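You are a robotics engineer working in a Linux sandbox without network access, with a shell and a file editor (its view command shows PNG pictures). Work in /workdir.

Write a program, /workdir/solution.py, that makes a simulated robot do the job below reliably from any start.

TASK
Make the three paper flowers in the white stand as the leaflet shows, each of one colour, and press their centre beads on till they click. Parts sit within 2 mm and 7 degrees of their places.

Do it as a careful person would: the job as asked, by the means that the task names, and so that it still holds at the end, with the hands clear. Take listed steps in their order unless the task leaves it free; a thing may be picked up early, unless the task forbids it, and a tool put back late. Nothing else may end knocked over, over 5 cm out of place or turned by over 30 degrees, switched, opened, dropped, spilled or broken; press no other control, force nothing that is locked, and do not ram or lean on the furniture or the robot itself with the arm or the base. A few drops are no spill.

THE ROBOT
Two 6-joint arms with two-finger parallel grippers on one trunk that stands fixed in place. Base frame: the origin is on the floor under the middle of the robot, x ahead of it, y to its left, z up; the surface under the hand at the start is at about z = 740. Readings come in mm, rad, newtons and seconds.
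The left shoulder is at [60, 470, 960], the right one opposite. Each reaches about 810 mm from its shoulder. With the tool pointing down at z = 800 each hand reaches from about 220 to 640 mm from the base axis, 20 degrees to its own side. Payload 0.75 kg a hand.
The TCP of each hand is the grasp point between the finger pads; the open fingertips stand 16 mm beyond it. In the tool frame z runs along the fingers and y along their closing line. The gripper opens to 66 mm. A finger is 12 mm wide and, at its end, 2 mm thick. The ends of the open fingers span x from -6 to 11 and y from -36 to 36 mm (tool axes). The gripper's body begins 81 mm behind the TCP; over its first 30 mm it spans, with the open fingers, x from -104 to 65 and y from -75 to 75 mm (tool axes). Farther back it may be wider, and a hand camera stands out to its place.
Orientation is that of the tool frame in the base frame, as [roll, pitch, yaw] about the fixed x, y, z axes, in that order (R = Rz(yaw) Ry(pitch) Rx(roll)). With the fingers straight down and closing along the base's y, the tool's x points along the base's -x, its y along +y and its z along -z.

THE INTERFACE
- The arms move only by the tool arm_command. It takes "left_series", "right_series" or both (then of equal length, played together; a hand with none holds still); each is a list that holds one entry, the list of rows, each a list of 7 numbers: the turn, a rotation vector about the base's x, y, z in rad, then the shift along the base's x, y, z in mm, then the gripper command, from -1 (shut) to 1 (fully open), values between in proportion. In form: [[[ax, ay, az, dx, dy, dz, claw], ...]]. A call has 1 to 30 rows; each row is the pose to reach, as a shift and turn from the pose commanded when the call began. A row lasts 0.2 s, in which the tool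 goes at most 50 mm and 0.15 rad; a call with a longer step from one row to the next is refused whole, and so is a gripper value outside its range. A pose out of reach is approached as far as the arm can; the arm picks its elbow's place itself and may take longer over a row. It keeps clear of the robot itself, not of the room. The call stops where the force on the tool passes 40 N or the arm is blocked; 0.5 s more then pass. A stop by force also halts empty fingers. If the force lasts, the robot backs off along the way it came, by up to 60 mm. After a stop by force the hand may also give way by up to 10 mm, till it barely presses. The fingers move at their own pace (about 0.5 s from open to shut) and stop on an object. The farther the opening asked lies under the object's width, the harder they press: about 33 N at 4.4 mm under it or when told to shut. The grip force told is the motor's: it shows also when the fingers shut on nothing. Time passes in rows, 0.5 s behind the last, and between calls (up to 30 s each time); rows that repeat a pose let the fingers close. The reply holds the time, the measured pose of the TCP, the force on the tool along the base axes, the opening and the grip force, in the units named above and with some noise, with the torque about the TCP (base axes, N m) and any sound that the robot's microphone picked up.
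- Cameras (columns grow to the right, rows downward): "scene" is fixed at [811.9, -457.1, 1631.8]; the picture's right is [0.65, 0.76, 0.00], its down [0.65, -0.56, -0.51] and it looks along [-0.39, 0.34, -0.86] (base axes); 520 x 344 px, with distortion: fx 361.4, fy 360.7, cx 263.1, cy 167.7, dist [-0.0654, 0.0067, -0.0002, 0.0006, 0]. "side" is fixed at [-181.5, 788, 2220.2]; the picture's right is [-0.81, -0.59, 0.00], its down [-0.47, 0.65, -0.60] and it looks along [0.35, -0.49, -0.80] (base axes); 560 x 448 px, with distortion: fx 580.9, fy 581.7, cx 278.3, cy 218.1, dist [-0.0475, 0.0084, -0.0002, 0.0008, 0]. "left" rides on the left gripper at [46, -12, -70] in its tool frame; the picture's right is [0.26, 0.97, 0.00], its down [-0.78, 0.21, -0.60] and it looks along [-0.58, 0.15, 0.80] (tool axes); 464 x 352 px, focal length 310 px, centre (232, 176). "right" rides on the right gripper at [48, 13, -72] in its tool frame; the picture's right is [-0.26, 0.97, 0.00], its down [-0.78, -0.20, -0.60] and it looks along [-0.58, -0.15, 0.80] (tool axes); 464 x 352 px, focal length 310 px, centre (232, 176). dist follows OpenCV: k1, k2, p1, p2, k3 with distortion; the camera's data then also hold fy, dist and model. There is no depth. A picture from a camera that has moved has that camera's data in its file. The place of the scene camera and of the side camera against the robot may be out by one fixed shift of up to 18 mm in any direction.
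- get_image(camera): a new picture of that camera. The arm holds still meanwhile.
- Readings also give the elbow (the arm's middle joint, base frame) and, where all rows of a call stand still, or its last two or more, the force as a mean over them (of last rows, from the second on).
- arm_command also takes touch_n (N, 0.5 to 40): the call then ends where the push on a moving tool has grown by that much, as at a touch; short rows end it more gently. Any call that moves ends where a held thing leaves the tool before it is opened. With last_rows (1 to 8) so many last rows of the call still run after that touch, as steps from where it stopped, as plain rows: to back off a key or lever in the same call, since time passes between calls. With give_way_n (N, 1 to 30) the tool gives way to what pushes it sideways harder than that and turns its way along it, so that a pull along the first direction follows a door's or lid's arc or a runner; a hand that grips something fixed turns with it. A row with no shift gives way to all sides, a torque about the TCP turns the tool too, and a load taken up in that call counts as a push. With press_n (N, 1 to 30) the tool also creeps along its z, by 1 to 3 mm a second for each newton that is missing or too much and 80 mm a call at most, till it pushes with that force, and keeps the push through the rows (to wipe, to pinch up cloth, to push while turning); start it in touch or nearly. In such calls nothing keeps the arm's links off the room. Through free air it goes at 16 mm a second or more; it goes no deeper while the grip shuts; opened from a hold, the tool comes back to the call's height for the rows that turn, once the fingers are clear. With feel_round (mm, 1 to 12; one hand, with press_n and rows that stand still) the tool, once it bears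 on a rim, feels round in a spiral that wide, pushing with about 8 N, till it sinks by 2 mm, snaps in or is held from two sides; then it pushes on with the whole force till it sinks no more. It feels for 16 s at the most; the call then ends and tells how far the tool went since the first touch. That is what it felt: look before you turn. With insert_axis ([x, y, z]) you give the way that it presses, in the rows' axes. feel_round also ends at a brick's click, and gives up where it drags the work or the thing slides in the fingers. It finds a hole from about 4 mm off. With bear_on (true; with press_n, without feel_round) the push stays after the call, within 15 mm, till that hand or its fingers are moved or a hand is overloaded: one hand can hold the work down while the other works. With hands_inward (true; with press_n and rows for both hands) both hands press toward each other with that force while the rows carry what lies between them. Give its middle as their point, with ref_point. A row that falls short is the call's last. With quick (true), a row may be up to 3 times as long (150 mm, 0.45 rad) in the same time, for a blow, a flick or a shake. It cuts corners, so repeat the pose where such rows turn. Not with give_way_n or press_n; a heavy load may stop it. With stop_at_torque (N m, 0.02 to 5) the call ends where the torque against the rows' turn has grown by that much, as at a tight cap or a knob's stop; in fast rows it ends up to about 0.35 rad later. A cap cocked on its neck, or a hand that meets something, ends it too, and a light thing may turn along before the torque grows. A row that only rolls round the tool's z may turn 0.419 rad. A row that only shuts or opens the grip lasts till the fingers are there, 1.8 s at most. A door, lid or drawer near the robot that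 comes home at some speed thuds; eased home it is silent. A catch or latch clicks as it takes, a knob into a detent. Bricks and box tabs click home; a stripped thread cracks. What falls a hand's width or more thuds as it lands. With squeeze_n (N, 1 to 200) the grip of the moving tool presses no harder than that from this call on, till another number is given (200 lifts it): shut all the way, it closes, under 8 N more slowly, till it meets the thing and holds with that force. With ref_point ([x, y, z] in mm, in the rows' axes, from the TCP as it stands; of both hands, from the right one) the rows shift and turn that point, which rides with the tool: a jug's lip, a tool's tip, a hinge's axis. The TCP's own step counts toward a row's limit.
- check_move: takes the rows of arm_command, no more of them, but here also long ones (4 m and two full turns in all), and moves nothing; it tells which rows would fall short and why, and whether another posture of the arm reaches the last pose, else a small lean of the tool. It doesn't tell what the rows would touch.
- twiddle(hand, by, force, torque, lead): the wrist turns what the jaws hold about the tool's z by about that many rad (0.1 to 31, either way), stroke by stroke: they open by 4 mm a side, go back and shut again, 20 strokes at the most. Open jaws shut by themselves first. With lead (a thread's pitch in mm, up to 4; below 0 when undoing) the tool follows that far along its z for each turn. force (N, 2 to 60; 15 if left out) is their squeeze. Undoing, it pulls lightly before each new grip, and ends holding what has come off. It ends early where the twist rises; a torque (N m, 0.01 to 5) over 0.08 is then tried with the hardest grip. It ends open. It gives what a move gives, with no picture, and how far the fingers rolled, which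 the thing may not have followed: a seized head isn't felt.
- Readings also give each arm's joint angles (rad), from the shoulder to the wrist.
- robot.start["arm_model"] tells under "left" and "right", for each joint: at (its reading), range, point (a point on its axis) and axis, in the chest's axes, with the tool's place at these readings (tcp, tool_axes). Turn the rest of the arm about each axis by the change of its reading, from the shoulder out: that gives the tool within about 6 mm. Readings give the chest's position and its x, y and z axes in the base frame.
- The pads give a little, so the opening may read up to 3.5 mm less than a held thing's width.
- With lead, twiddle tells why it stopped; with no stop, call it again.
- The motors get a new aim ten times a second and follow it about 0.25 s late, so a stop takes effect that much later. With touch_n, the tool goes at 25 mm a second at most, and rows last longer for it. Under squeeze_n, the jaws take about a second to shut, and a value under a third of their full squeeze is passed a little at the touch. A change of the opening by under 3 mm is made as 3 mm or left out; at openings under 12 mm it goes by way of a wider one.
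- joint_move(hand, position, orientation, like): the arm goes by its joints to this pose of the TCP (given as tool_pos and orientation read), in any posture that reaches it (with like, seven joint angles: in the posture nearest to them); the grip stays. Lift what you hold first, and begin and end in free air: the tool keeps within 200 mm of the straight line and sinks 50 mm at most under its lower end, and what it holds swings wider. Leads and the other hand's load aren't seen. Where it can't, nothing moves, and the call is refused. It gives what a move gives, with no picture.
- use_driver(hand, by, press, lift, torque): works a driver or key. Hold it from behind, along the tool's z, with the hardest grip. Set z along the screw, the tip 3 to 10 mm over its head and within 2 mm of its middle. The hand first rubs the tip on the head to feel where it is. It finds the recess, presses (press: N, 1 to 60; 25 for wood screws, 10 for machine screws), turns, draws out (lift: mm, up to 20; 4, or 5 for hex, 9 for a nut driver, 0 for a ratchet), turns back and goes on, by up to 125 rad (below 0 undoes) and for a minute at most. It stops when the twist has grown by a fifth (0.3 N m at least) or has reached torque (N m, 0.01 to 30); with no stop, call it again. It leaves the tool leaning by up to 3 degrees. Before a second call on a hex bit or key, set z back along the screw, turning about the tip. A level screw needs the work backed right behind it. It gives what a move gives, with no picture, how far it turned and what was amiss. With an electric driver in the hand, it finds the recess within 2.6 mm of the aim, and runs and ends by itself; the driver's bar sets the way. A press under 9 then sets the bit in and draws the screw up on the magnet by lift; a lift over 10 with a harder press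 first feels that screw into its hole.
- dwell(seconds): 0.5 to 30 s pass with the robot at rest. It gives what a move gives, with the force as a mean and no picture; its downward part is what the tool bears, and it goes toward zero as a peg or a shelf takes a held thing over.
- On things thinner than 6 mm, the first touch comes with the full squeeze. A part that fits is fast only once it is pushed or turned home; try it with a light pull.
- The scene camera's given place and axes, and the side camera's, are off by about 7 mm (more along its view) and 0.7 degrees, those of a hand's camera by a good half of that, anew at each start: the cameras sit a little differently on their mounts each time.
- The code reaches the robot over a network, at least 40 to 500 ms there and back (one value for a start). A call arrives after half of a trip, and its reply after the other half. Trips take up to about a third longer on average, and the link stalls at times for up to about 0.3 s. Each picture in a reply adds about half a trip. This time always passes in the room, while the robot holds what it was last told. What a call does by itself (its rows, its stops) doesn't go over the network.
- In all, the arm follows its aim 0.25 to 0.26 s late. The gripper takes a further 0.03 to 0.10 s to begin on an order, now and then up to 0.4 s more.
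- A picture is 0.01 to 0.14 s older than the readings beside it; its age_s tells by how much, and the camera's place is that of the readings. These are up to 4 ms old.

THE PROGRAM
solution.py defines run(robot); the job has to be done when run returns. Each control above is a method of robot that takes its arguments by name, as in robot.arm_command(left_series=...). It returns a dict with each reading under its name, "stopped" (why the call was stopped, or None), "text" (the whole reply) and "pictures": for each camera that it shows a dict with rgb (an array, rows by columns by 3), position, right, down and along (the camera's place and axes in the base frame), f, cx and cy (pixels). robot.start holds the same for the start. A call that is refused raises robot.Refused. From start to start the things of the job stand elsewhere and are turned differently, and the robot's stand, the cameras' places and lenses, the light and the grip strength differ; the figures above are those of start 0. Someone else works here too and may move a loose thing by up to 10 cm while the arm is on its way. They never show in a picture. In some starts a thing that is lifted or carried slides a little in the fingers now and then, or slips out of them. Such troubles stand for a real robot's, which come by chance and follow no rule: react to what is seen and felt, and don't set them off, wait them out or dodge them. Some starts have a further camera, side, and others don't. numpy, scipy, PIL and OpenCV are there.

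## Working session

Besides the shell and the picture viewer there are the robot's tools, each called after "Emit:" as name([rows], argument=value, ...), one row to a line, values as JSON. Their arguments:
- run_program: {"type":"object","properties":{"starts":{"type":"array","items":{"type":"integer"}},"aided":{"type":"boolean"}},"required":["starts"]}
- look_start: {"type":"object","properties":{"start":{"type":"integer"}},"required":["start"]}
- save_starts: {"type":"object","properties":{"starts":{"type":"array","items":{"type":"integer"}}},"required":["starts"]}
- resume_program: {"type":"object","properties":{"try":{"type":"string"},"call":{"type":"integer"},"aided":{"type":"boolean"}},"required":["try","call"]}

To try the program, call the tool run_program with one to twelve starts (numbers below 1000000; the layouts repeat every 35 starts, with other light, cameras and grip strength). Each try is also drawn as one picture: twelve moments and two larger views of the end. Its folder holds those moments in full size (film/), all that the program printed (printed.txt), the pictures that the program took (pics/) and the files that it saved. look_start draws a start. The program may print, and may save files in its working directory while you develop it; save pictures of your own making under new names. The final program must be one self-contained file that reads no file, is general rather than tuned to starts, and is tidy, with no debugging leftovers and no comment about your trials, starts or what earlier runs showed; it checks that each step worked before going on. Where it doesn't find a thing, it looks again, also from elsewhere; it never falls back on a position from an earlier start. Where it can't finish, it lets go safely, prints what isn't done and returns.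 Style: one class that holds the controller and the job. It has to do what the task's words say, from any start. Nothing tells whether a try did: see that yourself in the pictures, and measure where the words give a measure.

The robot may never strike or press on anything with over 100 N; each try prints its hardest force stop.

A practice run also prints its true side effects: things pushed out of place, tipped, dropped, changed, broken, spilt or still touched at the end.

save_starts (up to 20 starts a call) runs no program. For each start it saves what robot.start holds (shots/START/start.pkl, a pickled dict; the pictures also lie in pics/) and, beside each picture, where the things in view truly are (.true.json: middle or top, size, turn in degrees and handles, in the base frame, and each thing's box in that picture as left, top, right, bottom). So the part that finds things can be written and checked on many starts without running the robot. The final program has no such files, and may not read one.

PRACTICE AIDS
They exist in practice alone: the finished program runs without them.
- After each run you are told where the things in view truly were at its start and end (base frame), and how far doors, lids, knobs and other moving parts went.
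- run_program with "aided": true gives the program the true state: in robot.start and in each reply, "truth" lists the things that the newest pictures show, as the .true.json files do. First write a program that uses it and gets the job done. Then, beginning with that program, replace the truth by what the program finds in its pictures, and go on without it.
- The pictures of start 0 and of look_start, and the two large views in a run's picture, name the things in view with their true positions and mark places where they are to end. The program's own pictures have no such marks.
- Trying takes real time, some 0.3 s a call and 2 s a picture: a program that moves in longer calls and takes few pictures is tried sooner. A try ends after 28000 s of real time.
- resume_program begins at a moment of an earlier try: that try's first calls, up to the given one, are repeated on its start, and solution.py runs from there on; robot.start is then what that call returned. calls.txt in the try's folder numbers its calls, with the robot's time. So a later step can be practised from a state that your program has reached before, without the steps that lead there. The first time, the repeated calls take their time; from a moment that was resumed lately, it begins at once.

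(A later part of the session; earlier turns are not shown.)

View /workdir/view/a.png

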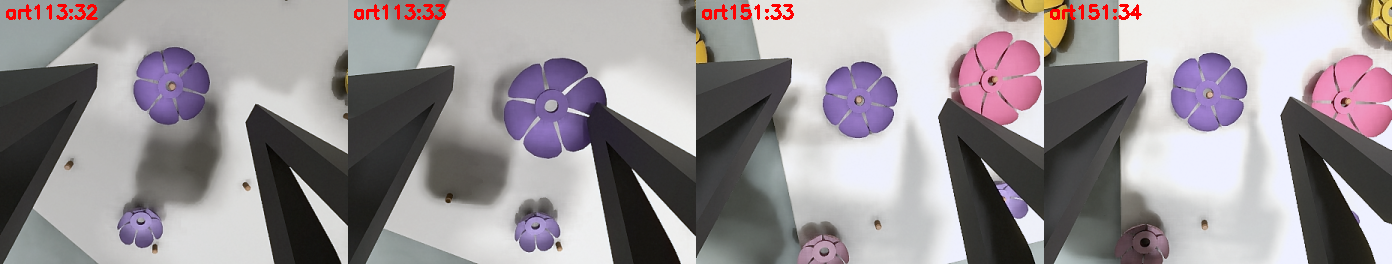

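```bash
cd /workdir; ls src dev runs | head -150; wc -l src/*.py
```

```text
dev:
base.py
base2.py
cal1.pkl
cal1.py
cal2.py
cal3.py
drops.py
e1.py
e10.py
e11.py
e12.py
e13.py
e14.py
e15.py
e16.py
e17.py
e2.py
e3.py
e4.py
e5.py
e6.py
e7.py
e8.py
e9.py
ed.py
fake.py
fakes.sh
full.py
gl.py
hue.py
kin.py
lay.py
lg.py
mk.sh
mkstate.py
mont.py
near.py
off.py
p1.py
p2.py
p3.py
p4.py
p5.py
p6.py
plot.py
q1.py
q2.py
q3.py
q4.py
q5.py
q6.py
q7.py
q8.py
r1.py
r2.py
r3.py
r4.py
r5.py
r6.py
r7.py
r8.py
r9.py
rec.py
rect.py
s1.py
s2.py
s3.py
s4.py
s5.py
s6.py
s7.py
s8.py
seg.sh
shape.py
show.py
slips.py
sum.py
survey.py
t1.py
t10.py
t11.py
t12.py
t13.py
t14.py
t15.py
t16.py
t17.py
t18.py
t19.py
t2.py
t20.py
t21.py
t22.py
t23.py
t24.py
t25.py
t26.py
t27.py
t3.py
t30.py
t31.py
t32.py
t33.py
t4.py
t5.py
t6.py
t7.py
t8.py
t9.py
tr.py
u1.py
u2.py
u3.py
u4.py
u5.py
u6.py
up.py
views.py
vis0.py
w1.py
w2.py
w3.py
w4.py
w5.py
w6.py
x1.py
x2.py
x3.py
x4.py
x5.py
y1.py
y2.py
y3.py
y4.py
y5.py
y6.py
y7.py
z1.py
z2.py
z3.py
z4.py
z5.py
z6.py
z7.py
z8.py
z9.py

runs:
002_start1
   214 src/a_geometry.py
   320 src/b_shapes.py
   222 src/c1_vision.py
   553 src/c2_find.py
    52 src/d_head.py
   148 src/e_calib.py
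   229 src/f_move.py
   283 src/g_stock.py
   196 src/h_plan.py
   446 src/i_skills.py
   398 src/j_job.py
     4 src/z_run.py
  3065 total
```

```bash
cd /workdir; cat src/b_shapes.py src/i_skills.py
```

```text
# ---------------------------------------------------------------- the parts

# Each colour's hue (degrees) and least strength in the plane of log(red / green) and log(blue / green).
TINTS = {"purple": (66, 0.17), "pink": (24, 0.16), "yellow": (-78, 0.31), "green": (-125, 0.25),
         "wood": (-48, 0.2), "brown": (-39, 0.22)}
COLOURS = ("pink", "yellow", "purple")
SIXTH = np.pi / 3
STAND_Z = 787.0
CARD_Z = 756.0
BOARD_HALF = (140.0, 125.0)
STAND_HALF = (105.0, 34.0)
PITCH = 70.0
RECESS = 3.0
STEM = 126.0
SHOULDER_Z = 100.0


def ring(radius, height, x=0.0, count=24):
    angles = np.arange(count) * 2 * np.pi / count
    return np.stack([x + radius * np.cos(angles), radius * np.sin(angles), np.full(count, float(height))], 1)


def rings(*profile):
    return np.concatenate([ring(radius, height) for radius, height in profile])


def box_corners(xs, ys, zs):
    return np.array([(x, y, z) for x in xs for y in ys for z in zs], float)


def balls(points, radius):
    return np.c_[points, np.full(len(points), float(radius))]


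def make_shape(solids, sheets=(), holes=(), **facts):
    """A silhouette model: convex solids, thin sheets (polygons) and holes (pairs of rings).

    Its balls (x, y, z, radius), given among the facts, stand for it as an obstacle.
    """
    pieces = [*solids, *sheets, *(rim for hole in holes for rim in hole)]
    points = np.concatenate(pieces)
    low, high = points.min(0), points.max(0)
    return Record(points=points, hull=points[ConvexHull(points).vertices], cuts=np.cumsum([len(piece) for piece in pieces])[:-1],
                  solids=len(solids), sheets=len(sheets), centre=(low + high) / 2, size=float((high - low).max()), **facts)


def petal_shape(radii, half_angles, heights, hub):
    """Six petals, the first along x, round a hub with a hole."""
    sheets = []
    for k in range(6):
        angles = k * SIXTH + np.outer(half_angles, np.linspace(-1, 1, 5))
        grid = np.stack([radii[:, None] * np.cos(angles), radii[:, None] * np.sin(angles),
                         np.broadcast_to(heights[:, None], angles.shape)], -1)
        sheets += [np.concatenate([inner, outer[::-1]]) for inner, outer in zip(grid, grid[1:])]
    body = np.r_[balls(ring(radii[-1] - 2, heights[-1] - 2, count=30), 2),
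                 balls(ring(radii[4] - 2, heights[4] - 1, count=18), 2), balls(ring(4, 3, count=3), 3)]
    return make_shape([rings((7, 0), (7, hub))], sheets, [(ring(2.95, 0), ring(2.95, hub))],
                      radius=radii[-1], height=max(heights[-1], hub), hub=hub, profile=(radii, heights), balls=body)


def cup_shape(radius, height, foot, curve, slit, corner, bluntness, bulge):
    t = np.array([0, .2, .4, .58, .7, .8, .88, .94, .98, 1])
    radii = 6.5 + (radius - 6.5) * (t + bulge * t * (1 - t))
    gap = np.interp(t, [0, corner], [slit, slit / 4])
    rounding = np.sqrt(np.clip(1 - np.clip((t - corner) / (1 - corner), 0, 1) ** bluntness, 0, 1))
    return petal_shape(radii, (SIXTH / 2 - gap / 2 / radii) * rounding, foot + (height - foot) * t ** curve, 5.0)


def collar_shape():
    t = np.array([0, .15, .3, .5, .65, .78, .87, .94, .98, 1])
    along = 6.5 + 20.5 * t
    across = 6.62 * np.clip(np.sin(np.pi * (0.07 + 0.93 * t)), 0, 1) ** 0.47
    return petal_shape(np.hypot(along, across), np.arctan2(across, along), 6 + 1.8 * t ** 2, 7.8)


def bead_shape(radius=7.5, waist=11.0, height=18.5):
    dome = [(radius * np.cos(a), waist + (height - waist) * np.sin(a)) for a in np.linspace(0, 1.45, 7)]
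    return make_shape([rings((radius - 0.2, 0), (radius, 0.4), *dome)], radius=radius, waist=waist, height=height,
                      balls=balls(box_corners([0], [0], [6.5, 11.5]), 8))


def stem_shape():
    """The green stalk; its wooden pin counts as an obstacle only."""
    solids = [rings((3.1, 0), (3.5, 0.5), (3.5, 92)), rings((3.5, 92), (7, SHOULDER_Z - 0.5), (7, SHOULDER_Z))]
    body = np.r_[balls(box_corners([0], [0], np.arange(3, STEM, 6)), 3.7), [[0, 0, SHOULDER_Z - 3, 7]]]
    return make_shape(solids, radius=3.5, height=STEM, balls=body)


def card_shape():
    holes = [(ring(5.5, 0, x), ring(5.5, 3, x)) for x in (-PITCH, 0, PITCH)]
    return make_shape([box_corners((-98, 98), (-27, 27), (0, 3))], holes=holes, radius=27.0, height=3.0, hub=3.0,
                      balls=balls(box_corners(np.linspace(-95, 95, 25), np.linspace(-24, 24, 5), [0]), 3.5))


def stand_shape():
    """The stand, with its origin in the middle of its top."""
    xs, ys, zs = np.linspace(-101, 101, 26), np.linspace(-30, 30, 9), (-4, -16, -28, -40)
    body = np.r_[box_corners(xs, ys[[0, -1]], zs), box_corners(xs[[0, -1]], ys[1:-1], zs), box_corners(xs[1:-1:2], ys[2:-2:2], [-4])]
    return make_shape([box_corners((-105, 105), (-34, 34), (-1, 0))], balls=balls(body, 4.5))


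SHAPES = {
    "stand": stand_shape(),
    "card": card_shape(),
    "stem": stem_shape(),
    "bead": bead_shape(),
    "collar": collar_shape(),
    "large": cup_shape(28.0, 13, 2.08, 2.04, 2.0, 0.48, 4.07, 0.60),
    "middle": cup_shape(21.5, 13, 1.77, 2.01, 1.1, 0.51, 3.47, 0.55),
    "small": cup_shape(15.5, 12, 2.45, 2.34, 1.0, 0.58, 3.51, 0.47),
}
CUPS = ("large", "middle", "small")
# The corners of the blocks that the stems stand in, in the frame of the right board.
BLOCKS = [box_corners((x - 12, x + 12), (-97.5, -73.5), (BOARD_Z, BOARD_Z + 22)) for x in (-44, 26, 96)]
# As balls in their own frames: the left board's pegs; the right one's pegs, blocks and ledge; the leaflet and its prop.
FITTINGS = (balls(box_corners((-88, 0, 88), (-82, 0, 82), [BOARD_Z + 2.5]), 3),
            np.r_[balls(box_corners((-44, 26, 96), [0], [BOARD_Z + 2.5]), 3),
                  balls(np.concatenate([(block + block.mean(0)) / 2 for block in BLOCKS]), 7),
                  balls(box_corners((-120, -108, -96), np.linspace(-56, 56, 15), [BOARD_Z + 4]), 4)],
            balls(np.r_[[[8 + 130 * rise, y, TABLE_Z + 260 * rise] for rise in np.linspace(0, 1, 15) for y in range(-200, 201, 20)],
                        box_corners((50, 90, 130, 170), (-195, 195), (TABLE_Z + 10, TABLE_Z + 40))], 15))


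def moved_balls(pose, body):
    return np.c_[apply(pose, body[:, :3]), body[:, 3]]


def as_balls(kind, pose):
    return moved_balls(pose, SHAPES[kind].balls)


def lies_over(pose, half, points, margin=0.0):
    """Whether points lie over a level rectangle with some half lengths."""
    return (np.abs(apply(invert(pose), points)[..., :2]) < np.add(half, margin)).all(-1)


def outline_of(part):
    """Points that enclose a part, with a margin."""
    body = as_balls(part.kind, part.pose)
    return (body[:, None, :3] + (body[:, None, 3:] + 2) * box_corners(*[(-1, 1)] * 3)).reshape(-1, 3)


def finger_shape(opening, roots=True):
    """Both fingers in the tool frame: a wedge each, and the block that it grows from."""
    pieces = [np.r_[box_corners((-1.4, 8.7), (0, 0.2), (16,)), box_corners((-18.9, 18.7), (4.5, 22.1), (-34,))]]
    if roots:
        pieces.append(np.r_[box_corners((-15, 20), (7, 37), (-32,)), box_corners((-15, 29), (7, 37), (-52,))])
    return make_shape([(piece + [0, opening / 2, 0]) * [1, sign, 1] for piece in pieces for sign in (1, -1)])


# How far beyond the TCP the fingertips meet a thing.
TIP = 18.5
# The hand behind the fingers, as boxes (x from, x to, half width, z from, z to): slides, camera, bracket, wrist.
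HAND_BOXES = ((-32, 32, 75, -115, -78), (20, 68, 36, -115, -60), (-106, -20, 26, -142, -88), (-45, 45, 50, -245, -111))


def hand_gap(points, opening):
    """At least how far points, given in the tool frame, lie from the hand."""
    x, y, z = points[..., 0], np.abs(points[..., 1]), points[..., 2]
    back, out = np.maximum(16 - z, 0), y - opening / 2
    gap = np.max([z - TIP, back - 52, 0.98 * (x - 8.7 - 0.2 * back), 0.94 * (-1.4 - 0.35 * back - x),
                  -out, 0.92 * (out - 2 - 0.41 * back)], 0)
    for x0, x1, half, z0, z1 in ((-19, 29, opening / 2 + 37, -80, -32), *HAND_BOXES):
        beyond = np.array([np.maximum(x0 - x, x - x1), y - half, np.maximum(z0 - z, z - z1)])
        gap = np.minimum(gap, np.sqrt((np.maximum(beyond, 0) ** 2).sum(0)) + np.minimum(beyond.max(0), 0))
    return gap


def hand_corners(opening):
    boxes = ((-19, 29, opening / 2 + 37, -80, -32), *HAND_BOXES)
    return np.concatenate([box_corners((x0, x1), (-half, half), (z0, z1)) for x0, x1, half, z0, z1 in boxes])


def body_gap(side, poses, opening):
    """How far the hand keeps from the robot's own stand, the arm's base and the wall, at poses as they are read."""
    corners, angles = apply(poses, np.r_[finger_ends(opening), hand_corners(opening)]), np.linspace(0, np.pi / 2, 7)
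    beyond = (corners - BODY_EDGE) @ np.array([np.cos(angles), 0 * angles, np.sin(angles)])
    edge = beyond.reshape(len(poses), -1, 8, len(angles)).min(2).max(2) - [14, 14, 2, 8, -3, 8, -8]
    offsets = corners - SHOULDER[side] + 60 * UP
    offsets[..., 2] = np.maximum(offsets[..., 2], 0)
    return np.min([edge.min(1), length(offsets).min(1) - 95, corners[..., 1].min(1) - WALL_Y], 0)


def arm_balls(side, joints):
    """A hand and its forearm as obstacles."""
    tool = forward(side, joints)
    hand = np.array([(0, 0, 0, 38), (0, 0, -50, 70), (0, 0, -100, 85), (-70, 0, -115, 50), (0, 0, -165, 65)])
    elbow = SHOULDER[side] + rotation(2, joints[0]) @ rotation(1, joints[1])[:, 0] * LINKS[0]
    return np.r_[np.c_[apply(tool, hand[:, :3]), hand[:, 3]], balls(np.linspace(apply(tool, -LINKS[2] * UP), elbow, 6), 60)]


def finger_ends(opening):
    """Corners of the two fingertips and of the fingers a little way up."""
    corners = np.r_[box_corners((-1.4, 8.7), (0, 2), (TIP,)), box_corners((-4.9, 10.7), (0, 6), (6,))] + [0, opening / 2, 0]
    return np.r_[corners, corners * [1, -1, 1]]


def pinch_point(tilt, depth):
    """The middle of the fingers' faces at a height above their lowest corner, in the frame of the tilted tool."""
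    outline = np.array([[-18.9, 0, -34], [-1.4, 0, TIP], [8.7, 0, TIP], [18.7, 0, -34], [-18.9, 0, -34]])
    heights = outline @ leaning(0, tilt)[2]
    heights -= heights.min() + depth
    return np.mean([a + (b - a) * ha / (ha - hb)
                    for a, b, ha, hb in zip(outline, outline[1:], heights, heights[1:]) if ha * hb < 0], 0)


def pinches(places, spins, tilts, depths, lie=np.eye(4)):
    """Tool poses in the frame of a part that lies a certain way, each with a cost.

    Places (x and z), spins and tilts (degrees), and depths (of the fingertips under the place) map to costs.
    """
    return [(invert(lie) @ frame([x, 0, z], leaning(np.radians(spin), np.radians(tilt)))
             @ frame(-pinch_point(np.radians(tilt), depth)), places[x, z] + spins[spin] + tilts[tilt] + depths[depth])
            for x, z in places for spin in spins for tilt in tilts for depth in depths]


def petal_pinches(height, spins, depths):
    """Grasps across a cup or collar: the usual ones, and some with the very fingertips for a part that leans."""
    tilts = {30: 0, 23: 0.15, 34: 0.1, 38: 0.25, 15: 0.6, 43: 0.6, 50: 1.2, 5: 1.5, 60: 2.5, -10: 3, -36: 2, -45: 2}
    return pinches({(0, height): 0}, spins, tilts, depths) + [
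        (frame(height * UP, leaning(np.radians(spin), np.radians(tilt))) @ frame([-3.6, 0, -11.5]), spins[spin] + 2 + abs(tilt - 40) / 30)
        for spin in spins for tilt in (-100, -80, -60, -40, -25, 45, 55, 65, 75, 85, 95, 110)]


def grasp_table(width, gape, squeeze, turns, upright, fallen=()):
    """The ways to hold a part, which looks the same so many times in a full turn."""
    poses, costs = map(np.array, zip(*upright, *fallen))
    return Record(width=width, gape=gape, squeeze=squeeze, poses=poses, costs=costs,
                  fallen=np.arange(len(costs)) >= len(upright),
                  symmetry=frame(axes=rotation(2, np.arange(turns) * 2 * np.pi / turns)))


UPTURNED = frame(axes=rotation(0, np.pi))
ON_SIDE = frame(axes=rotation(1, np.pi / 2))
SIDE_TILTS = {-50: 0.3, -42: 0.1, -33: 0, -22: 0, 0: 0, 20: 0, 32: 0, 42: 0.1, 50: 0.4}
FLIP_TILTS = {50: 0, 43: 0.3, 36: 0.8, -46: 1}
GRASPS = {
    "card": grasp_table(54, OPEN, 6, 2, pinches(
        {(x, 1.5): (x / 40) ** 2 for x in (0, 25, -25, 50, -50, 75, -75)}, {0: 0},
        {20: 0, 10: 0.1, 30: 0.1, 0: 0.4, 38: 0.5, 45: 1.2, -15: 1, -30: 1.5, -42: 2}, {5.6: 0, 1.0: 4})),
    "stem": grasp_table(7, 36, 8, 24, pinches({(0, 79): 0}, {0: 0}, {55: 0, 48: 0.3, 62: 0.4}, {6.4: 0}),
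                        pinches({(78, 0): 0}, {0: 0, 180: 0}, SIDE_TILTS, {5.5: 0}, ON_SIDE)),
    "bead": grasp_table(15, 30, 15, 24,
                        pinches({(0, 11): 0}, {0: 0}, {30: 0, 22: 0.2, 38: 0.2, 12: 0.7, 45: 0.8, 53: 2.0}, {5.3: 0}),
                        pinches({(8, 0): 0, (10, 0): 0.4}, {0: 0, 180: 0}, SIDE_TILTS, {6: 0}, ON_SIDE)
                        + pinches({(9.2, 0): 2}, {90: 0, 270: 0}, {-25: 0, 0: 0, 25: 0, 40: 0.2}, {6: 0}, ON_SIDE)),
    "collar": grasp_table(54, OPEN, 5, 6, petal_pinches(7.3, {30: 0}, {6.7: 0, 4.5: 2})
                          + pinches({(-12, 7.3): 3}, {0: 0}, {30: 0, 20: 0.2, 36: 0.1, 41: 0.3, 50: 1.2}, {6.7: 0})
                          + pinches({(12, 7.3): 3}, {0: 0}, {-35: 1, -41: 1, -47: 1}, {6.7: 0}),
                          pinches({(0, -2): 0}, dict.fromkeys((0, 20, 40), 0), FLIP_TILTS, {3: 0}, UPTURNED)),
    **{kind: grasp_table(2 * SHAPES[kind].radius, min(2 * SHAPES[kind].radius + 14, OPEN), 5, 6,
                         petal_pinches(SHAPES[kind].height - 1, {30: 0, 0: 0.3, 15: 1, 45: 1}, {9: 0, 6: 1}),
                         pinches({(0, -SHAPES[kind].height + 3): 0}, {30: 0, 0: 0.3}, FLIP_TILTS, {2.6: 0}, UPTURNED))
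       for kind in CUPS},
}
# By how much the fingers open round a part that is on its pin, where the cup under it leaves them little room.
PLAY = {"collar": 12, "large": 10, "middle": 5, "small": 5, "bead": 4.5}
# Grasps for turning a part there. A cup is taken from inside, where there is more room, by opening the fingers.
TWIST_TILTS = {30: 0, 20: 0.2, 38: 0.2, 5: 0.6, 46: 0.8}
TWISTS = {"collar": grasp_table(48, OPEN, 5, 6, pinches({(0, 7.3): 0}, {30: 0, 22: 1, 38: 1}, TWIST_TILTS, {6: 0})),
          **{kind: grasp_table(2 * SHAPES[kind].radius - 4, 2 * SHAPES[kind].radius - 20, 5, 6,
                               pinches({(0, SHAPES[kind].height): 0}, {0: 0, 30: 0.3}, TWIST_TILTS, {5: 0})) for kind in CUPS}}

# The parts of a flower in the leaflet's order: height over the stem's foot, turn from the stand's row,
# and how far over that height the part is let go.
STACK = {"stem": (0.0, 0.0, 0.0), "collar": (100.0, SIXTH / 2, 3.0), "large": (107.8, 0.0, 4.0),
         "middle": (110.8, SIXTH / 2, 7.0), "small": (113.8, 0.0, 7.5), "bead": (116.8, 0.0, 3.2)}
# Each flower's colour, its place along the stand's row, which runs to the robot's left, and its hole's depth.
FLOWERS = (("pink", PITCH, 39.0), ("purple", -PITCH, 39.0), ("yellow", 0.0, 21.0))
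ROUND = ("stem", "bead")
NAMES = {"card": "card", "stem": "stem", "collar": "collar", "bead": "bead", **{kind: kind + " cup" for kind in CUPS}}
< truncated lines 273-523 >
...her, arm, tool = OTHER[side], self.arms[side], self.tool_pose(side)
        busy = arm_balls(side, arm.joints)
        obstacles = np.r_[self.obstacles(), busy, busy + [0, 0, 60, 0]]
        poses, costs = map(np.concatenate, zip(*(
            self.viewpoints(watcher, hole + np.outer([0, 25, 50], UP), distance, SIDEWAYS, obstacles) for distance in (200, 260, 320))))
        ways = (hole - apply(poses, self.arms[watcher].model.mount[:3, 3])) * [1, 1, 0]
        costs += length(ways) / 100 + 8 * (unit(ways) @ unit(np.cross(tool[:3, 1], UP))) ** 2
        for part in self.lookalikes(arm.held.part):
            if part.kind == "stem" and length((part.pose[:3, 3] - hole)[:2]) < 2.5 * PITCH:
                costs += 2 * (np.abs(np.cross(unit(ways), part.pose[:3, 3] - hole)[:, 2]) < 20)
        for way in tried:
            costs += 4 * (unit(ways) @ way > 0.97)
        if not len(costs):
            return False
        tried.append(unit(ways)[np.argmin(costs)])
        print('watcher', _p(poses[np.argmin(costs)]), costs.min().round(1), ways[np.argmin(costs)].round())  # DEBUG
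        self.set_opening(watcher, OPEN)
        self.travel(watcher, poses[np.argmin(costs)], alone=False)
        return True

    def watch_stem(self, side, hole):
        """Corrects the held stem's swing, which its own hand can't see; returns whether the other hand's picture showed it."""
        held, tool, shot = self.arms[side].held, self.tool_pose(side), self.look(OTHER[side])
        pose = tool @ held.pose
        seen = find_card_hole(without(shot, apply(pose, rings((4.5, 0), (4.5, 60)))), hole, 7, 0.27)
        if seen is None:
            return False
        shot.pose = shifted(shot.pose, hole - seen)
        way = unit(np.cross(tool[:3, 1], UP))
        swing = find_swing(shot, pose, way)
        print('watch', (seen - hole).round(1), way.round(2), (pose[:3, 3] - hole).round(1))  # DEBUG
        if swing is not None:
            held.pose = invert(tool) @ frame(pose[:3, 3] + swing * way, turn(np.cross(way, UP) * swing / SHOULDER_Z) @ pose[:3, :3])
        return swing is not None

    def lower(self, side, tool, heights, contact):
        """Brings the held part down in exact steps toward a pose of the tool; under a height it may be touching.

        It gives up where the part is held up. Returns by how much the tool is still too high.
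        """
        foot = self.arms[side].held.pose[:3, 3]
        for height in heights:
            if height > contact:
                self.steer(side, shifted(tool, height * UP), foot, (0.55, 1.3))
            else:
                self.glide(side, shifted(tool, height * UP), foot, force=np.zeros(3))
            place = apply(self.tool_pose(side), foot) - apply(tool, foot)
            print('  lowered', round(height, 1), (place - height * UP).round(1))  # DEBUG
            if height <= contact and place[2] > height + 3.5:
                break
        return place[2] - heights[-1]

    def jiggle(self, side):
        """Circles and bobs the hand a little, so that a part that bears on a hole's rim finds the hole."""
        aim = self.arms[side].aim
        circle = np.r_[ring(2.5, 0, count=4), ring(4.5, 0, count=6)]
        self.send(side, [shifted(aim, shift + rise * UP) for shift in circle for rise in (4, 4, -3, -3)] + [aim])

    def went_in(self, side, left):
        """Whether the held part came down freely, without being pushed up or over in the fingers."""
        held, shot = self.arms[side].held, self.look(side)
        before = held.pose
        if not self.fit_load(shot):
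            held.pose = before
        change = shot.tool @ held.pose @ invert(before) @ invert(shot.tool)
        middle = apply(shot.tool @ before, SHAPES[held.part.kind].centre)
        return left + (apply(change, middle) - middle)[2] < 3 and change[2, 2] > 0.985

    def draw(self, side, pose, shift):
        """Bears lightly on a flat thing with shut fingertips, at a pose of the tool, and draws it along by a shift."""
        self.set_opening(side, 0)
        self.travel(side, shifted(pose, 20 * UP))
        self.shut(side, 30)
        self.steer(side, shifted(pose, 3 * UP), CORNER, (2.0, 1.5), 2)
        self.glide(side, shifted(pose, -1.5 * UP), CORNER, 3.0, force=-NUDGE * UP)
        start = self.tool_pose(side)
        for drag in (0.4, 0.7, 1.0):
            self.glide(side, shifted(start, shift), CORNER, max(1.5, length(shift) / 12), force=NUDGE * (drag * unit(shift) - UP))
            gone = apply(self.tool_pose(side), CORNER) - apply(start, CORNER)
            print('nudge', side, shift.round(1), drag, gone.round(1), (apply(start, CORNER) - apply(pose, CORNER)).round(1))  # DEBUG
            if gone @ unit(shift) > 0.9 * length(shift) - 0.5:
                break
        self.glide(side, self.tool_pose(side), CORNER, force=-0.5 * NUDGE * UP)
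        self.glide(side, shifted(self.tool_pose(side), 10 * UP), CORNER, 4.0, force=np.zeros(3))

    def nudge(self, spot, shift):
        """Draws a spot of the card along by a small shift."""
        axes, tilts = all_round(20, 30, 40, 50)
        poses = frame(spot, axes) @ frame(-CORNER)
        side, best = self.easiest([shifted(poses, 6 * UP)], tilts, 0, self.obstacles())
        self.draw(side, poses[best], shift)

    def contacts(self, part, way):
        """How fingertips can move a loose part some way: each with the spots that they pass, whether they draw it, and a cost."""
        shape = SHAPES[part.kind]
        middle, body = apply(part.pose, shape.centre), as_balls(part.kind, part.pose)[:, :3]
        spots = middle + np.outer(np.linspace(((body - middle) @ way).min() - 13, SHOVE - shape.radius, 4), way)
        for rise, cost in ((-3, 0.0), (5, 1.0)):
            height = max(middle[2] + rise, self.floor_under(spots, 8).max() + 2.5)
            yield spots * [1, 1, 0] + height * UP, False, cost
        if part.kind not in ROUND and abs(part.pose[2, 2]) > 0.9:
            hub = apply(part.pose, np.outer([0, shape.hub], UP))
            yield hub[np.argmax(hub[:, 2])] + np.outer(np.linspace(0, SHOVE, 4), way), True, 2.0

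    def shove_cost(self, part, way):
        """How poor it is to move a loose part some way: for what it passes, and for where it ends."""
        obstacles, body = self.obstacles(but=part), as_balls(part.kind, part.pose)[:, :3]
        swept = np.concatenate([body + share * SHOVE * way for share in (0.33, 0.67, 1)])
        crowded = np.exp(np.clip(obstacles[:, 3] - cdist(swept, obstacles[:, :3]), -60, 0).max() / 4 + 3)
        step = self.floor_under(swept, 0).max() > self.floor_under(body, 0).max()
        cramped = max(SHAPES[part.kind].radius + 15 - on_grid(self.plain, body.mean(0, keepdims=True) + SHOVE * way)[0], 0) / 20
        return crowded + 8 * step + cramped + min(self.take_costs(part, shifted(part.pose, SHOVE * way), keep=6).min(), 7)

    def shove(self, part):
        """Pushes or draws a part that can't be grasped where it lies to a better place, with shut fingertips."""
        obstacles, body = self.obstacles(but=part), as_balls(part.kind, part.pose)
        part.sure, part.misses, best = False, 0, Record(cost=np.inf)
        if length(self.fixtures[:, :3] - part.pose[:3, 3]).min() < 5 or (part.kind == "stem" and part.pose[2, 2] > 0.9):
            return
        axes, tilts = all_round(12, 25, 37, 48)
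        ways = ring(1, 0, count=16)
        for poor, way in sorted(zip((self.shove_cost(part, way) for way in ways), ways), key=lambda choice: choice[0]):
            for (spots, draws, cost), side in product(self.contacts(part, way), SIDES):
                least = poor + cost + 1.5 * self.arms[side].parked
                if least < best.cost:
                    poses = frame(spots[:, None] + np.outer(5 * np.sin(tilts), UP), axes) @ frame([-3.6, 0, -TIP])
                    costs = (least + self.pose_costs(side, poses[0], 0, obstacles if draws else np.r_[obstacles, body], 25, 1.0)
                             + self.pose_costs(side, poses[1:], 0, obstacles, 25, 1.0).max(0))
                    if costs.min() < best.cost:
                        best = Record(cost=costs.min(), side=side, poses=poses[:, np.argmin(costs)], way=way, draws=draws)
        if best.cost == np.inf:
            raise RuntimeError(f"there is no way to push the {NAMES[part.kind]} free")
        print('shove', part.kind, best.side, best.way.round(2), best.draws, round(best.cost, 1), _p(best.poses[0]))  # DEBUG
        if best.draws:
            self.draw(best.side, best.poses[0], SHOVE * best.way)
        else:
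            self.set_opening(best.side, 0)
            self.travel(best.side, shifted(best.poses[0], 25 * UP))
            self.shut(best.side, 30)
            if length(self.steer(best.side, best.poses[0], within=(2.0, 1.5), tries=2, pace=6.0)) > 5:
                raise RuntimeError(f"the fingertips don't get behind the {NAMES[part.kind]}")
            self.glide(best.side, best.poses[-1], pace=5.0, force=np.zeros(3))
        part.pose = shifted(part.pose, SHOVE * best.way)
        part.pose[2, 3] += self.floor_under(part.pose[:3, 3]) - lowest(SHAPES[part.kind], part.pose)
        self.rise(best.side, 20)
        self.open_to(best.side, 25)
        self.rise(best.side, 20)

    def jamming_peg(self, part):
        """The place of a board's peg that sticks up between a cup's petals, or None."""
        if part.kind not in CUPS or part.pose[2, 2] < 0.95:
            return None
        peg = self.fixtures[np.argmin(length(self.fixtures[:, :3] - part.pose[:3, 3])), :3]
        radius = length(peg - part.pose[:3, 3])
        return peg if radius > 7 and np.interp(radius, *SHAPES[part.kind].profile) < 4 else None

    def pry(self, part, peg):
        """Levers a cup off a peg that it is jammed on by bearing on its far rim, which also keeps the board down."""
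        shape, (axes, tilts) = SHAPES[part.kind], all_round(0, 10, 20)
        away, tips = unit((part.pose[:3, 3] - peg) * [1, 1, 0]), np.array([FINGERTIPS[0], 0, TIP])
        offsets = frame((shape.radius - 1) * away + shape.height * UP, axes) @ frame(-tips)
        side, best = self.easiest([shifted(offsets, part.pose[:3, 3])], 6 * tilts + 8 * np.abs(axes[..., 1] @ away), 12,
                                  self.obstacles(but=part))
        self.set_opening(side, OPEN)
        self.travel(side, shifted(offsets[best], part.pose[:3, 3] + 50 * UP))
        self.check_place(part, self.look(side))
        tool, part.sure, part.pried = shifted(offsets[best], part.pose[:3, 3]), False, True
        self.open_to(side, 12)
        self.steer(side, shifted(tool, 5 * UP), tips, (1.3, 2.0), 3)
        for force in (0, 2, 4, 7):
            self.glide(side, shifted(tool, -5 * UP), tips, 2.5, force=-force * UP)
            print('pry', force, _p(tool), (apply(self.tool_pose(side), tips) - apply(tool, tips)).round(1), self.reply[side + '_ft_force'])  # DEBUG
            if apply(self.tool_pose(side), tips)[2] < apply(tool, tips)[2] - 4:
                break
        self.glide(side, shifted(tool, 5 * UP), tips, 2.5, force=np.zeros(3))
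        self.rise(side, 30)

    def twist(self, part, pose, goal):
        """Turns a part on its pin from a pose to a goal."""
        table = TWISTS[part.kind]
        grasps = (table.symmetry @ table.poses[:, None]).reshape(-1, 4, 4)
        side, best = self.easiest([pose @ grasps, goal @ grasps], np.repeat(table.costs, len(table.symmetry)), table.gape,
                                  self.obstacles_round(pose))
        self.set_opening(side, OPEN)
        self.travel(side, shifted(pose @ grasps[best], 35 * UP))
        tip, hub = apply(pose, (STEM - STACK[part.kind][0]) * UP), invert(grasps[best])[:3, 3]
        top = find_pin(self.look(side), tip, 5)
        tool = shifted(pose @ grasps[best], 0 * UP if top is None else top - tip)
        self.open_to(side, table.gape)
        self.steer(side, shifted(tool, 12 * UP), hub, (1.0, 2.0), 3)
        miss = self.steer(side, tool, hub, (1.3, 1.3), 3, 5.0)
        if length(miss) < 5:
            self.open_to(side, table.width)
            print('twist', part.kind, side, _p(tool), miss.round(1), self.arms[side].opening)  # DEBUG
            self.glide(side, frame(apply(self.tool_pose(side), hub) + UP, goal[:3, :3]) @ grasps[best], hub, force=np.zeros(3))
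            self.open_to(side, table.gape)
        self.rise(side, 7, 3.5)
        self.rise(side, 25)

    def put_down(self, side, flower):
        """Sets the held part down on the bare table, at the rest from which it gets on best."""
        held = self.arms[side].held
        part, best = held.part, Record(cost=np.inf)
        for detours in ([held.detours] if held.detours else []) + [None]:
            detours = detours or self.detours(part, flower, part.kind in ROUND)
            for rest, onward in zip(detours.rests, np.minimum(detours.onward, 50)):
                tools, costs = self.give_costs(side, part, invert(held.pose)[None], *release_at(part, rest), 0.4, 8)
                if costs.min() + onward < best.cost:
                    best = Record(cost=costs.min() + onward, rest=rest, tool=tools[0, np.argmin(costs)])
            if best.cost < np.inf:
                break
        else:
            raise RuntimeError(f"there is no room to put the {NAMES[part.kind]} down")
        print('put down', _p(best.rest), _p(best.tool), round(best.cost, 1))  # DEBUG
        for each in self.flowers:
            if np.allclose(best.rest, self.seat("stem", each)):
                self.plant(side, each)
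                part.sure = True
                return
        self.travel(side, shifted(best.tool, 16 * UP))
        self.steer(side, shifted(best.tool, 5 * UP), within=(3.0, 1.5), tries=2)
        self.steer(side, best.tool, within=(3.0, 1.0), tries=2, pace=3.0)
        part.sure = part.kind not in ROUND and (self.tool_pose(side) @ held.pose)[2, 2] > 0.85
        self.let_go(side, best.rest, 12 if part.sure or part.kind in ROUND else OPEN)
        self.rise(side, 35)

    def back_off(self):
        """After a mishap: lifts the working hand clear, and finds out whether it still holds its part."""
        for side, arm in self.arms.items():
            if arm.parked or not self.overview:
                continue
            before = self.tool_pose(side)
            if before[2, 3] < 940:
                self.rise(side, 35)
            if arm.held:
                self.shut(side, GRASPS[arm.held.part.kind].squeeze)
            if arm.held and not self.grips(side):
                part, bound = arm.held.part, arm.held.bound
                place = apply(before @ arm.held.pose, SHAPES[part.kind].centre)
                print(f"A {NAMES[part.kind]} has left the hand.")
                self.let_go(side, None)
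                part.sure, part.last = False, np.r_[place[:2], self.floor_under(place) + 8]
                if bound and length((place - bound.seat[:3, 3])[:2]) < 8:
                    part.pose, part.placed = bound.seat, bound.holder
```

```bash
cd /workdir; sed -n 270,320p src/b_shapes.py; sed -n 1,205p src/i_skills.py
```

```text
FLOWERS = (("pink", PITCH, 39.0), ("purple", -PITCH, 39.0), ("yellow", 0.0, 21.0))
ROUND = ("stem", "bead")
NAMES = {"card": "card", "stem": "stem", "collar": "collar", "bead": "bead", **{kind: kind + " cup" for kind in CUPS}}
# How deep a stem is led into its hole, and how far over the table a part is let go.
ENTRY = 14.0
DROP = 1.5
# How far a part is pushed at a time to get it free.
SHOVE = 45.0
# The cost of one more grasp, and of a grasp with little room to spare.
RELAY = 5.0
SQUEEZE_IN = 4.0
TRIES_PER_GRASP = 3
# The mishaps that a step may have.
PATIENCE = 16
# By how much petals may be turned, and a flower's head be off its place, before that is put right.
ASKEW = 0.07
ASLANT = 3.0
# How far over its seat a bead lies before it clicks.
UNCLICKED = 1.3
# The opening with which upright fingertips straddle a bead's dome.
STRADDLE = 7.5
# The force with which the fingertips bear on a thing to draw it along, in N.
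NUDGE = 2.0
# The share of a part's outline that may disagree with a close picture.
FAIR_MISS = {"card": 0.15, "stem": 0.3, "bead": 0.25, "collar": 0.18, **dict.fromkeys(CUPS, 0.15)}


def has_fallen(kind, pose):
    """Whether a stem or bead lies on its side, or another part upside down."""
    return pose[2, 2] < (0.5 if kind in ROUND else -0.6)


def span(kind, pose, slack):
    """How wide a part is where it is taken, and how far the fingers open for it: less, where room is short."""
    width, gape = (14, 30) if kind == "collar" and has_fallen(kind, pose) else (GRASPS[kind].width, GRASPS[kind].gape)
    return width, gape - 0.48 * slack * (gape - width)


def side_axes(kind, direction):
    """The axes of a stem or bead that lies on its side, with its top toward a direction."""
    return rotation(2, direction) @ rotation(1, np.pi / 2 - 0.035 * (kind == "stem"))


def release_at(part, rest):
    """Where a part is let go over a rest, and the leans (degrees) from which it falls into that, with their costs."""
    leans = {0: 0.0}
    if rest[2, 2] > 0.5 and part.kind not in ("card", "stem"):
        leans |= {12: 0.7, 23: 2.6}
        if part.kind != "bead":
            leans |= {38: 7.0} if part.pose[2, 2] > 0.5 else {38: 4.0, 55: 5.0, 70: 6.0, 80: 8.0}
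    return shifted(rest, DROP * UP), leans | {-lean: cost for lean, cost in leans.items()}

    # ------------------------------------------------------------ handling

    def shut(self, side, squeeze):
        self.set_opening(side, 0)
        self.send(side, [self.arms[side].aim] * 2, squeeze_n=squeeze)

    def grips(self, side):
        """Whether the shut fingers stand as far apart as their part is wide."""
        arm = self.arms[side]
        return max(0.8 * arm.held.width - 4, 2) < arm.opening < arm.held.width + 4

    def open_to(self, side, opening):
        """Moves the fingers gently to an opening."""
        arm = self.arms[side]
        self.set_opening(side, opening)
        self.send(side, [arm.aim] * 3, squeeze_n=5)
        if arm.opening < opening - 1.5:
            print('blocked', opening, arm.opening)  # DEBUG

    def let_go(self, side, pose, gap=12.0):
        """Opens the fingers by a gap and notes the pose that the part should drop into."""
        arm = self.arms[side]
        part, arm.held = arm.held.part, None
        part.pose = pose
        if part.kind == "bead":
            self.shut(side, 4)
        self.open_to(side, min(GRASPS[part.kind].width + gap, OPEN))

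    def free_view(self, side, opening):
        """The pixels of a hand's picture that the fingers leave free at an opening."""
        return self.past_fingers(Record(**{**vars(self.arms[side].shot), "opening": opening}))

    def seen_from(self, side, poses, points):
        """Where points would lie in the hand's picture at other poses of the tool."""
        shot = self.arms[side].shot
        return project(shot, apply(shot.tool @ invert(poses), points))

    def check_place(self, part, shot):
        """Corrects a loose part's pose from a close picture, and makes sure that it lies about as expected."""
        shape, before = SHAPES[part.kind], part.pose
        top = find_pin(shot, apply(before, STEM * UP), 6) if part.kind == "stem" and before[2, 2] > 0.5 else None
        if top is not None:
            part.sure, pose = True, frame(top - STEM * UP)
        else:
            view = self.clear_for(stalk_view(shot, before) if part.kind == "stem" else shot, part, lowest(shape, before) + 3)
            pose, miss = refit(part.kind, part.colour, before, [view], 4)
            agrees = length(apply(pose, shape.hull) - apply(before, shape.hull)).max() < 4
            part.sure, pose = miss < FAIR_MISS[part.kind] + 0.15 * agrees, self.settled(part.kind, pose)
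            part.sure &= lowest(shape, pose) > TABLE_Z - 5
            print('check', part.kind, _p(before), '->', _p(pose), round(float(miss), 3))  # DEBUG
        if part.sure:
            part.pose = pose
        if not part.sure or length(apply(pose, shape.hull) - apply(before, shape.hull)).max() > 9:
            raise RuntimeError(f"the {NAMES[part.kind]} isn't where it was")

    def ease_up(self, side):
        """Lifts the fingertips just off what they bear on, so that they can close."""
        print('ease', self.arms[side].opening)  # DEBUG
        self.glide(side, shifted(self.tool_pose(side), 0.8 * UP), force=np.zeros(3))

    def pick(self, part, plan):
        """Takes a part up, with a last look at it from just above."""
        side, table = plan.side, GRASPS[part.kind]
        arm, tool = self.arms[side], part.pose @ plan.grasp
        body, (width, gape) = apply(part.pose, SHAPES[part.kind].hull), span(part.kind, part.pose, plan.slack)
        above = shifted(tool, max(45, body[:, 2].max() + 18 - apply(tool, FINGERTIPS)[2]) * UP)
        opening = OPEN if self.room(side, above[None], OPEN, self.obstacles())[0] > 12 else gape
        in_view = sample(self.free_view(side, opening), self.seen_from(side, above, body)).mean() > 0.6
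        in_view = part.kind == "stem" or (looks_down(tool) and (in_view or part.kind == "card"))
        if not in_view:
            self.check_place(part, next(self.views_of(body, 140, 1), arm.shot))
        self.set_opening(side, opening)
        self.travel(side, above)
        if in_view:
            self.check_place(part, self.look(side))
        tool, part.sure = part.pose @ plan.grasp, False
        if opening > gape + 3:
            self.open_to(side, gape)
        self.set_opening(side, gape)
        near = length(self.steer(side, shifted(tool, 14 * UP), within=(1.5, 2.0), tries=2, pace=12.0)) < 7
        if not near or length(miss := self.steer(side, tool, tries=3, pace=6.0)) > 3.5:
            raise RuntimeError(f"the fingers don't get round the {NAMES[part.kind]}")
        if miss[2] > 1:
            self.ease_up(side)
        self.shut(side, table.squeeze)
        if arm.opening > width + 0.5:
            self.ease_up(side)
            self.shut(side, table.squeeze)
        off = invert(self.tool_pose(side)) @ tool
        centred = frame(apply(off, FINGERTIPS) * [1, 0, 1], turn(turn_between(frame(), off) * [0, 1, 0])) @ frame(-FINGERTIPS)
        arm.held = Record(part=part, pose=centred @ invert(plan.grasp), width=width, detours=plan.detours, tries=0,
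                          bound=None)
        print('shut', part.kind, side, arm.opening, 'miss', miss.round(1), _p(tool))  # DEBUG
        if not self.grips(side):
            self.let_go(side, part.pose)
            raise RuntimeError(f"the fingers missed the {NAMES[part.kind]}")
        self.rise(side, 45 if part.kind == "stem" else 35, pace=6.0)
        self.fit_load(self.look(side))
        part.misses, part.shaded = 0, False

    def past_load(self, shot):
        """The picture without what the hand holds."""
        held = self.arms[shot.side].held
        if not held:
            return shot
        shape = SHAPES[held.part.kind]
        return without(shot, apply(shot.tool @ held.pose, shape.hull + 1.5 * np.sign(shape.hull - shape.centre)))

    def fit_load(self, shot):
        """Finds how the part lies in the hand; returns whether the picture showed that well."""
        held = self.arms[shot.side].held
        part, pose = held.part, shot.tool @ held.pose
        if not self.grips(shot.side):
            raise RuntimeError(f"the {NAMES[part.kind]} has slipped from the fingers")
        if part.kind == "stem":
            seen = find_held_stem(shot, pose) if held.pose[0, 2] > 0.3 else None
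            print('load stem', None if seen is None else ((seen - pose)[:3, 3].round(1), np.degrees(turn_between(pose, seen)).round(1)), shot.opening)  # DEBUG
            held.pose = held.pose if seen is None else invert(shot.tool) @ seen
            return seen is not None
        view = self.alone(shot, part)
        if shown(view, SHAPES[part.kind], pose) < 0.15:
            print('load hidden')  # DEBUG
            return False
        pose, miss = refit(part.kind, part.colour, pose, [view])
        print('load', part.kind, 'moved', (pose - shot.tool @ held.pose)[:3, 3].round(1), 'turn', np.degrees(turn_between(shot.tool @ held.pose, pose)).round(1), 'miss %.3f shown %.2f' % (miss, shown(view, SHAPES[part.kind], pose)), shot.opening)  # DEBUG
        if miss < FAIR_MISS[part.kind] + 0.1:
            held.pose = invert(shot.tool) @ pose
        return miss < FAIR_MISS[part.kind]

    def peek(self, side, pose, points, other=None):
        """A picture of some points past the hand's load, from near a pose, with little behind the load that looks like it.

        Given another picture, it is taken from a different direction than that one.
        """
        arm = self.arms[side]
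        beside = self.past_load(arm.shot).clear
        shifts = np.concatenate([ring(radius, lift, count=16) for radius in range(0, 121, 8) for lift in (0, 15, 35)])
        free = grow(np.pad(beside, 1), -9)[1:-1, 1:-1]
        shifts = shifts[sample(free, self.seen_from(side, shifted(pose, shifts), points)).all(-1)]
        poses, eye = shifted(pose, shifts), arm.model.mount[:3, 3]
        ways = unit(points.mean(0) - apply(poses, eye))
        costs = length(shifts) / 50 + 3 * length(ways[:, :2]) + 0.3 * strain(self.joints_for(side, poses), 1.0)
        for part in self.lookalikes(arm.held.part):
            pixels = self.seen_from(side, poses, as_balls(part.kind, part.pose)[:, :3])
            costs += np.minimum(0.15 * sample(grow(arm.shot.clear & ~beside, 6), pixels).sum(-1), 1.5)
        if other:
            costs -= 9 * np.minimum(length(ways - unit(points.mean(0) - other.pose[:3, 3])), 0.45)
        obstacles = self.obstacles()
        for k in np.argsort(costs)[:np.isfinite(costs).sum()]:
            if self.room(side, poses[k:k + 1], arm.opening, obstacles)[0] > 6:
                self.travel(side, poses[k])
                return self.look(side)
        return None

    def sight(self, side, pose, finder, guess, reach):
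        """Finds a hole or a pin past the hand's load, and checks the load too; None if there is no view of it."""
        shot = None
        for _ in range(3):
            shot = self.peek(side, pose, guess + ring(reach, 0), shot)
            if shot is None:
                return None
            self.fit_load(shot)
            spot = finder(self.past_load(shot), guess, reach)
            if spot is not None:
                print('sight', (spot - guess).round(1))  # DEBUG
                return spot
        self.stand.sure = False
        raise RuntimeError("the stand isn't where it was")

    def tool_for(self, side, kind, flower):
        """The tool's pose in the frame of the held part's place, chosen anew if the part has turned in the fingers."""
        held = self.arms[side].held
        goal = self.release_pose(kind, flower)
        tools, costs = self.give_costs(side, held.part, invert(held.pose)[None], goal, slack=1.0)
        costs = costs[0] + 0.1 * length(self.joints_for(side, tools[0]) - self.arms[side].joints)
        if costs.min() == np.inf:
            held.tries = TRIES_PER_GRASP
            raise RuntimeError(f"the {NAMES[kind]} sits badly in the fingers")
        return shifted(tools[0, np.argmin(costs)], -goal[:3, 3])

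    def line_up(self, side, flower, finder, guess, reach, height):
        """Finds a hole or pin from a height over it; returns it and the tool's pose with the held part's foot there."""
        kind = self.arms[side].held.part.kind
        for _ in range(2):
            planned = self.tool_for(side, kind, flower)
            guess = self.sight(side, shifted(planned, guess + height * UP), finder, guess, reach)
            if guess is None:
                raise RuntimeError(f"there is no view past the {NAMES[kind]}")
            tool = self.tool_for(side, kind, flower)
            if length(turn_between(planned, tool)) < 0.12:
                break
        return guess, shifted(tool, guess)

    def upright_at(self, side, spot):
        """The tool's pose, turned as little as can be, with the held part upright and its foot at a spot."""
        grasp = self.arms[side].held.pose
        axes = (self.tool_pose(side) @ grasp)[:3, :3]
        return frame(spot, turn(np.cross(axes[:, 2], UP)) @ axes) @ invert(grasp)

    def post_watcher(self, side, hole, tried):
        """Brings the other hand, if it can, to where it sees the held stem over a hole from a side not yet tried."""
        watcher, arm, tool = OTHER[side], self.arms[side], self.tool_pose(side)
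        busy = arm_balls(side, arm.joints)
        obstacles = np.r_[self.obstacles(), busy, busy + [0, 0, 60, 0]]
```

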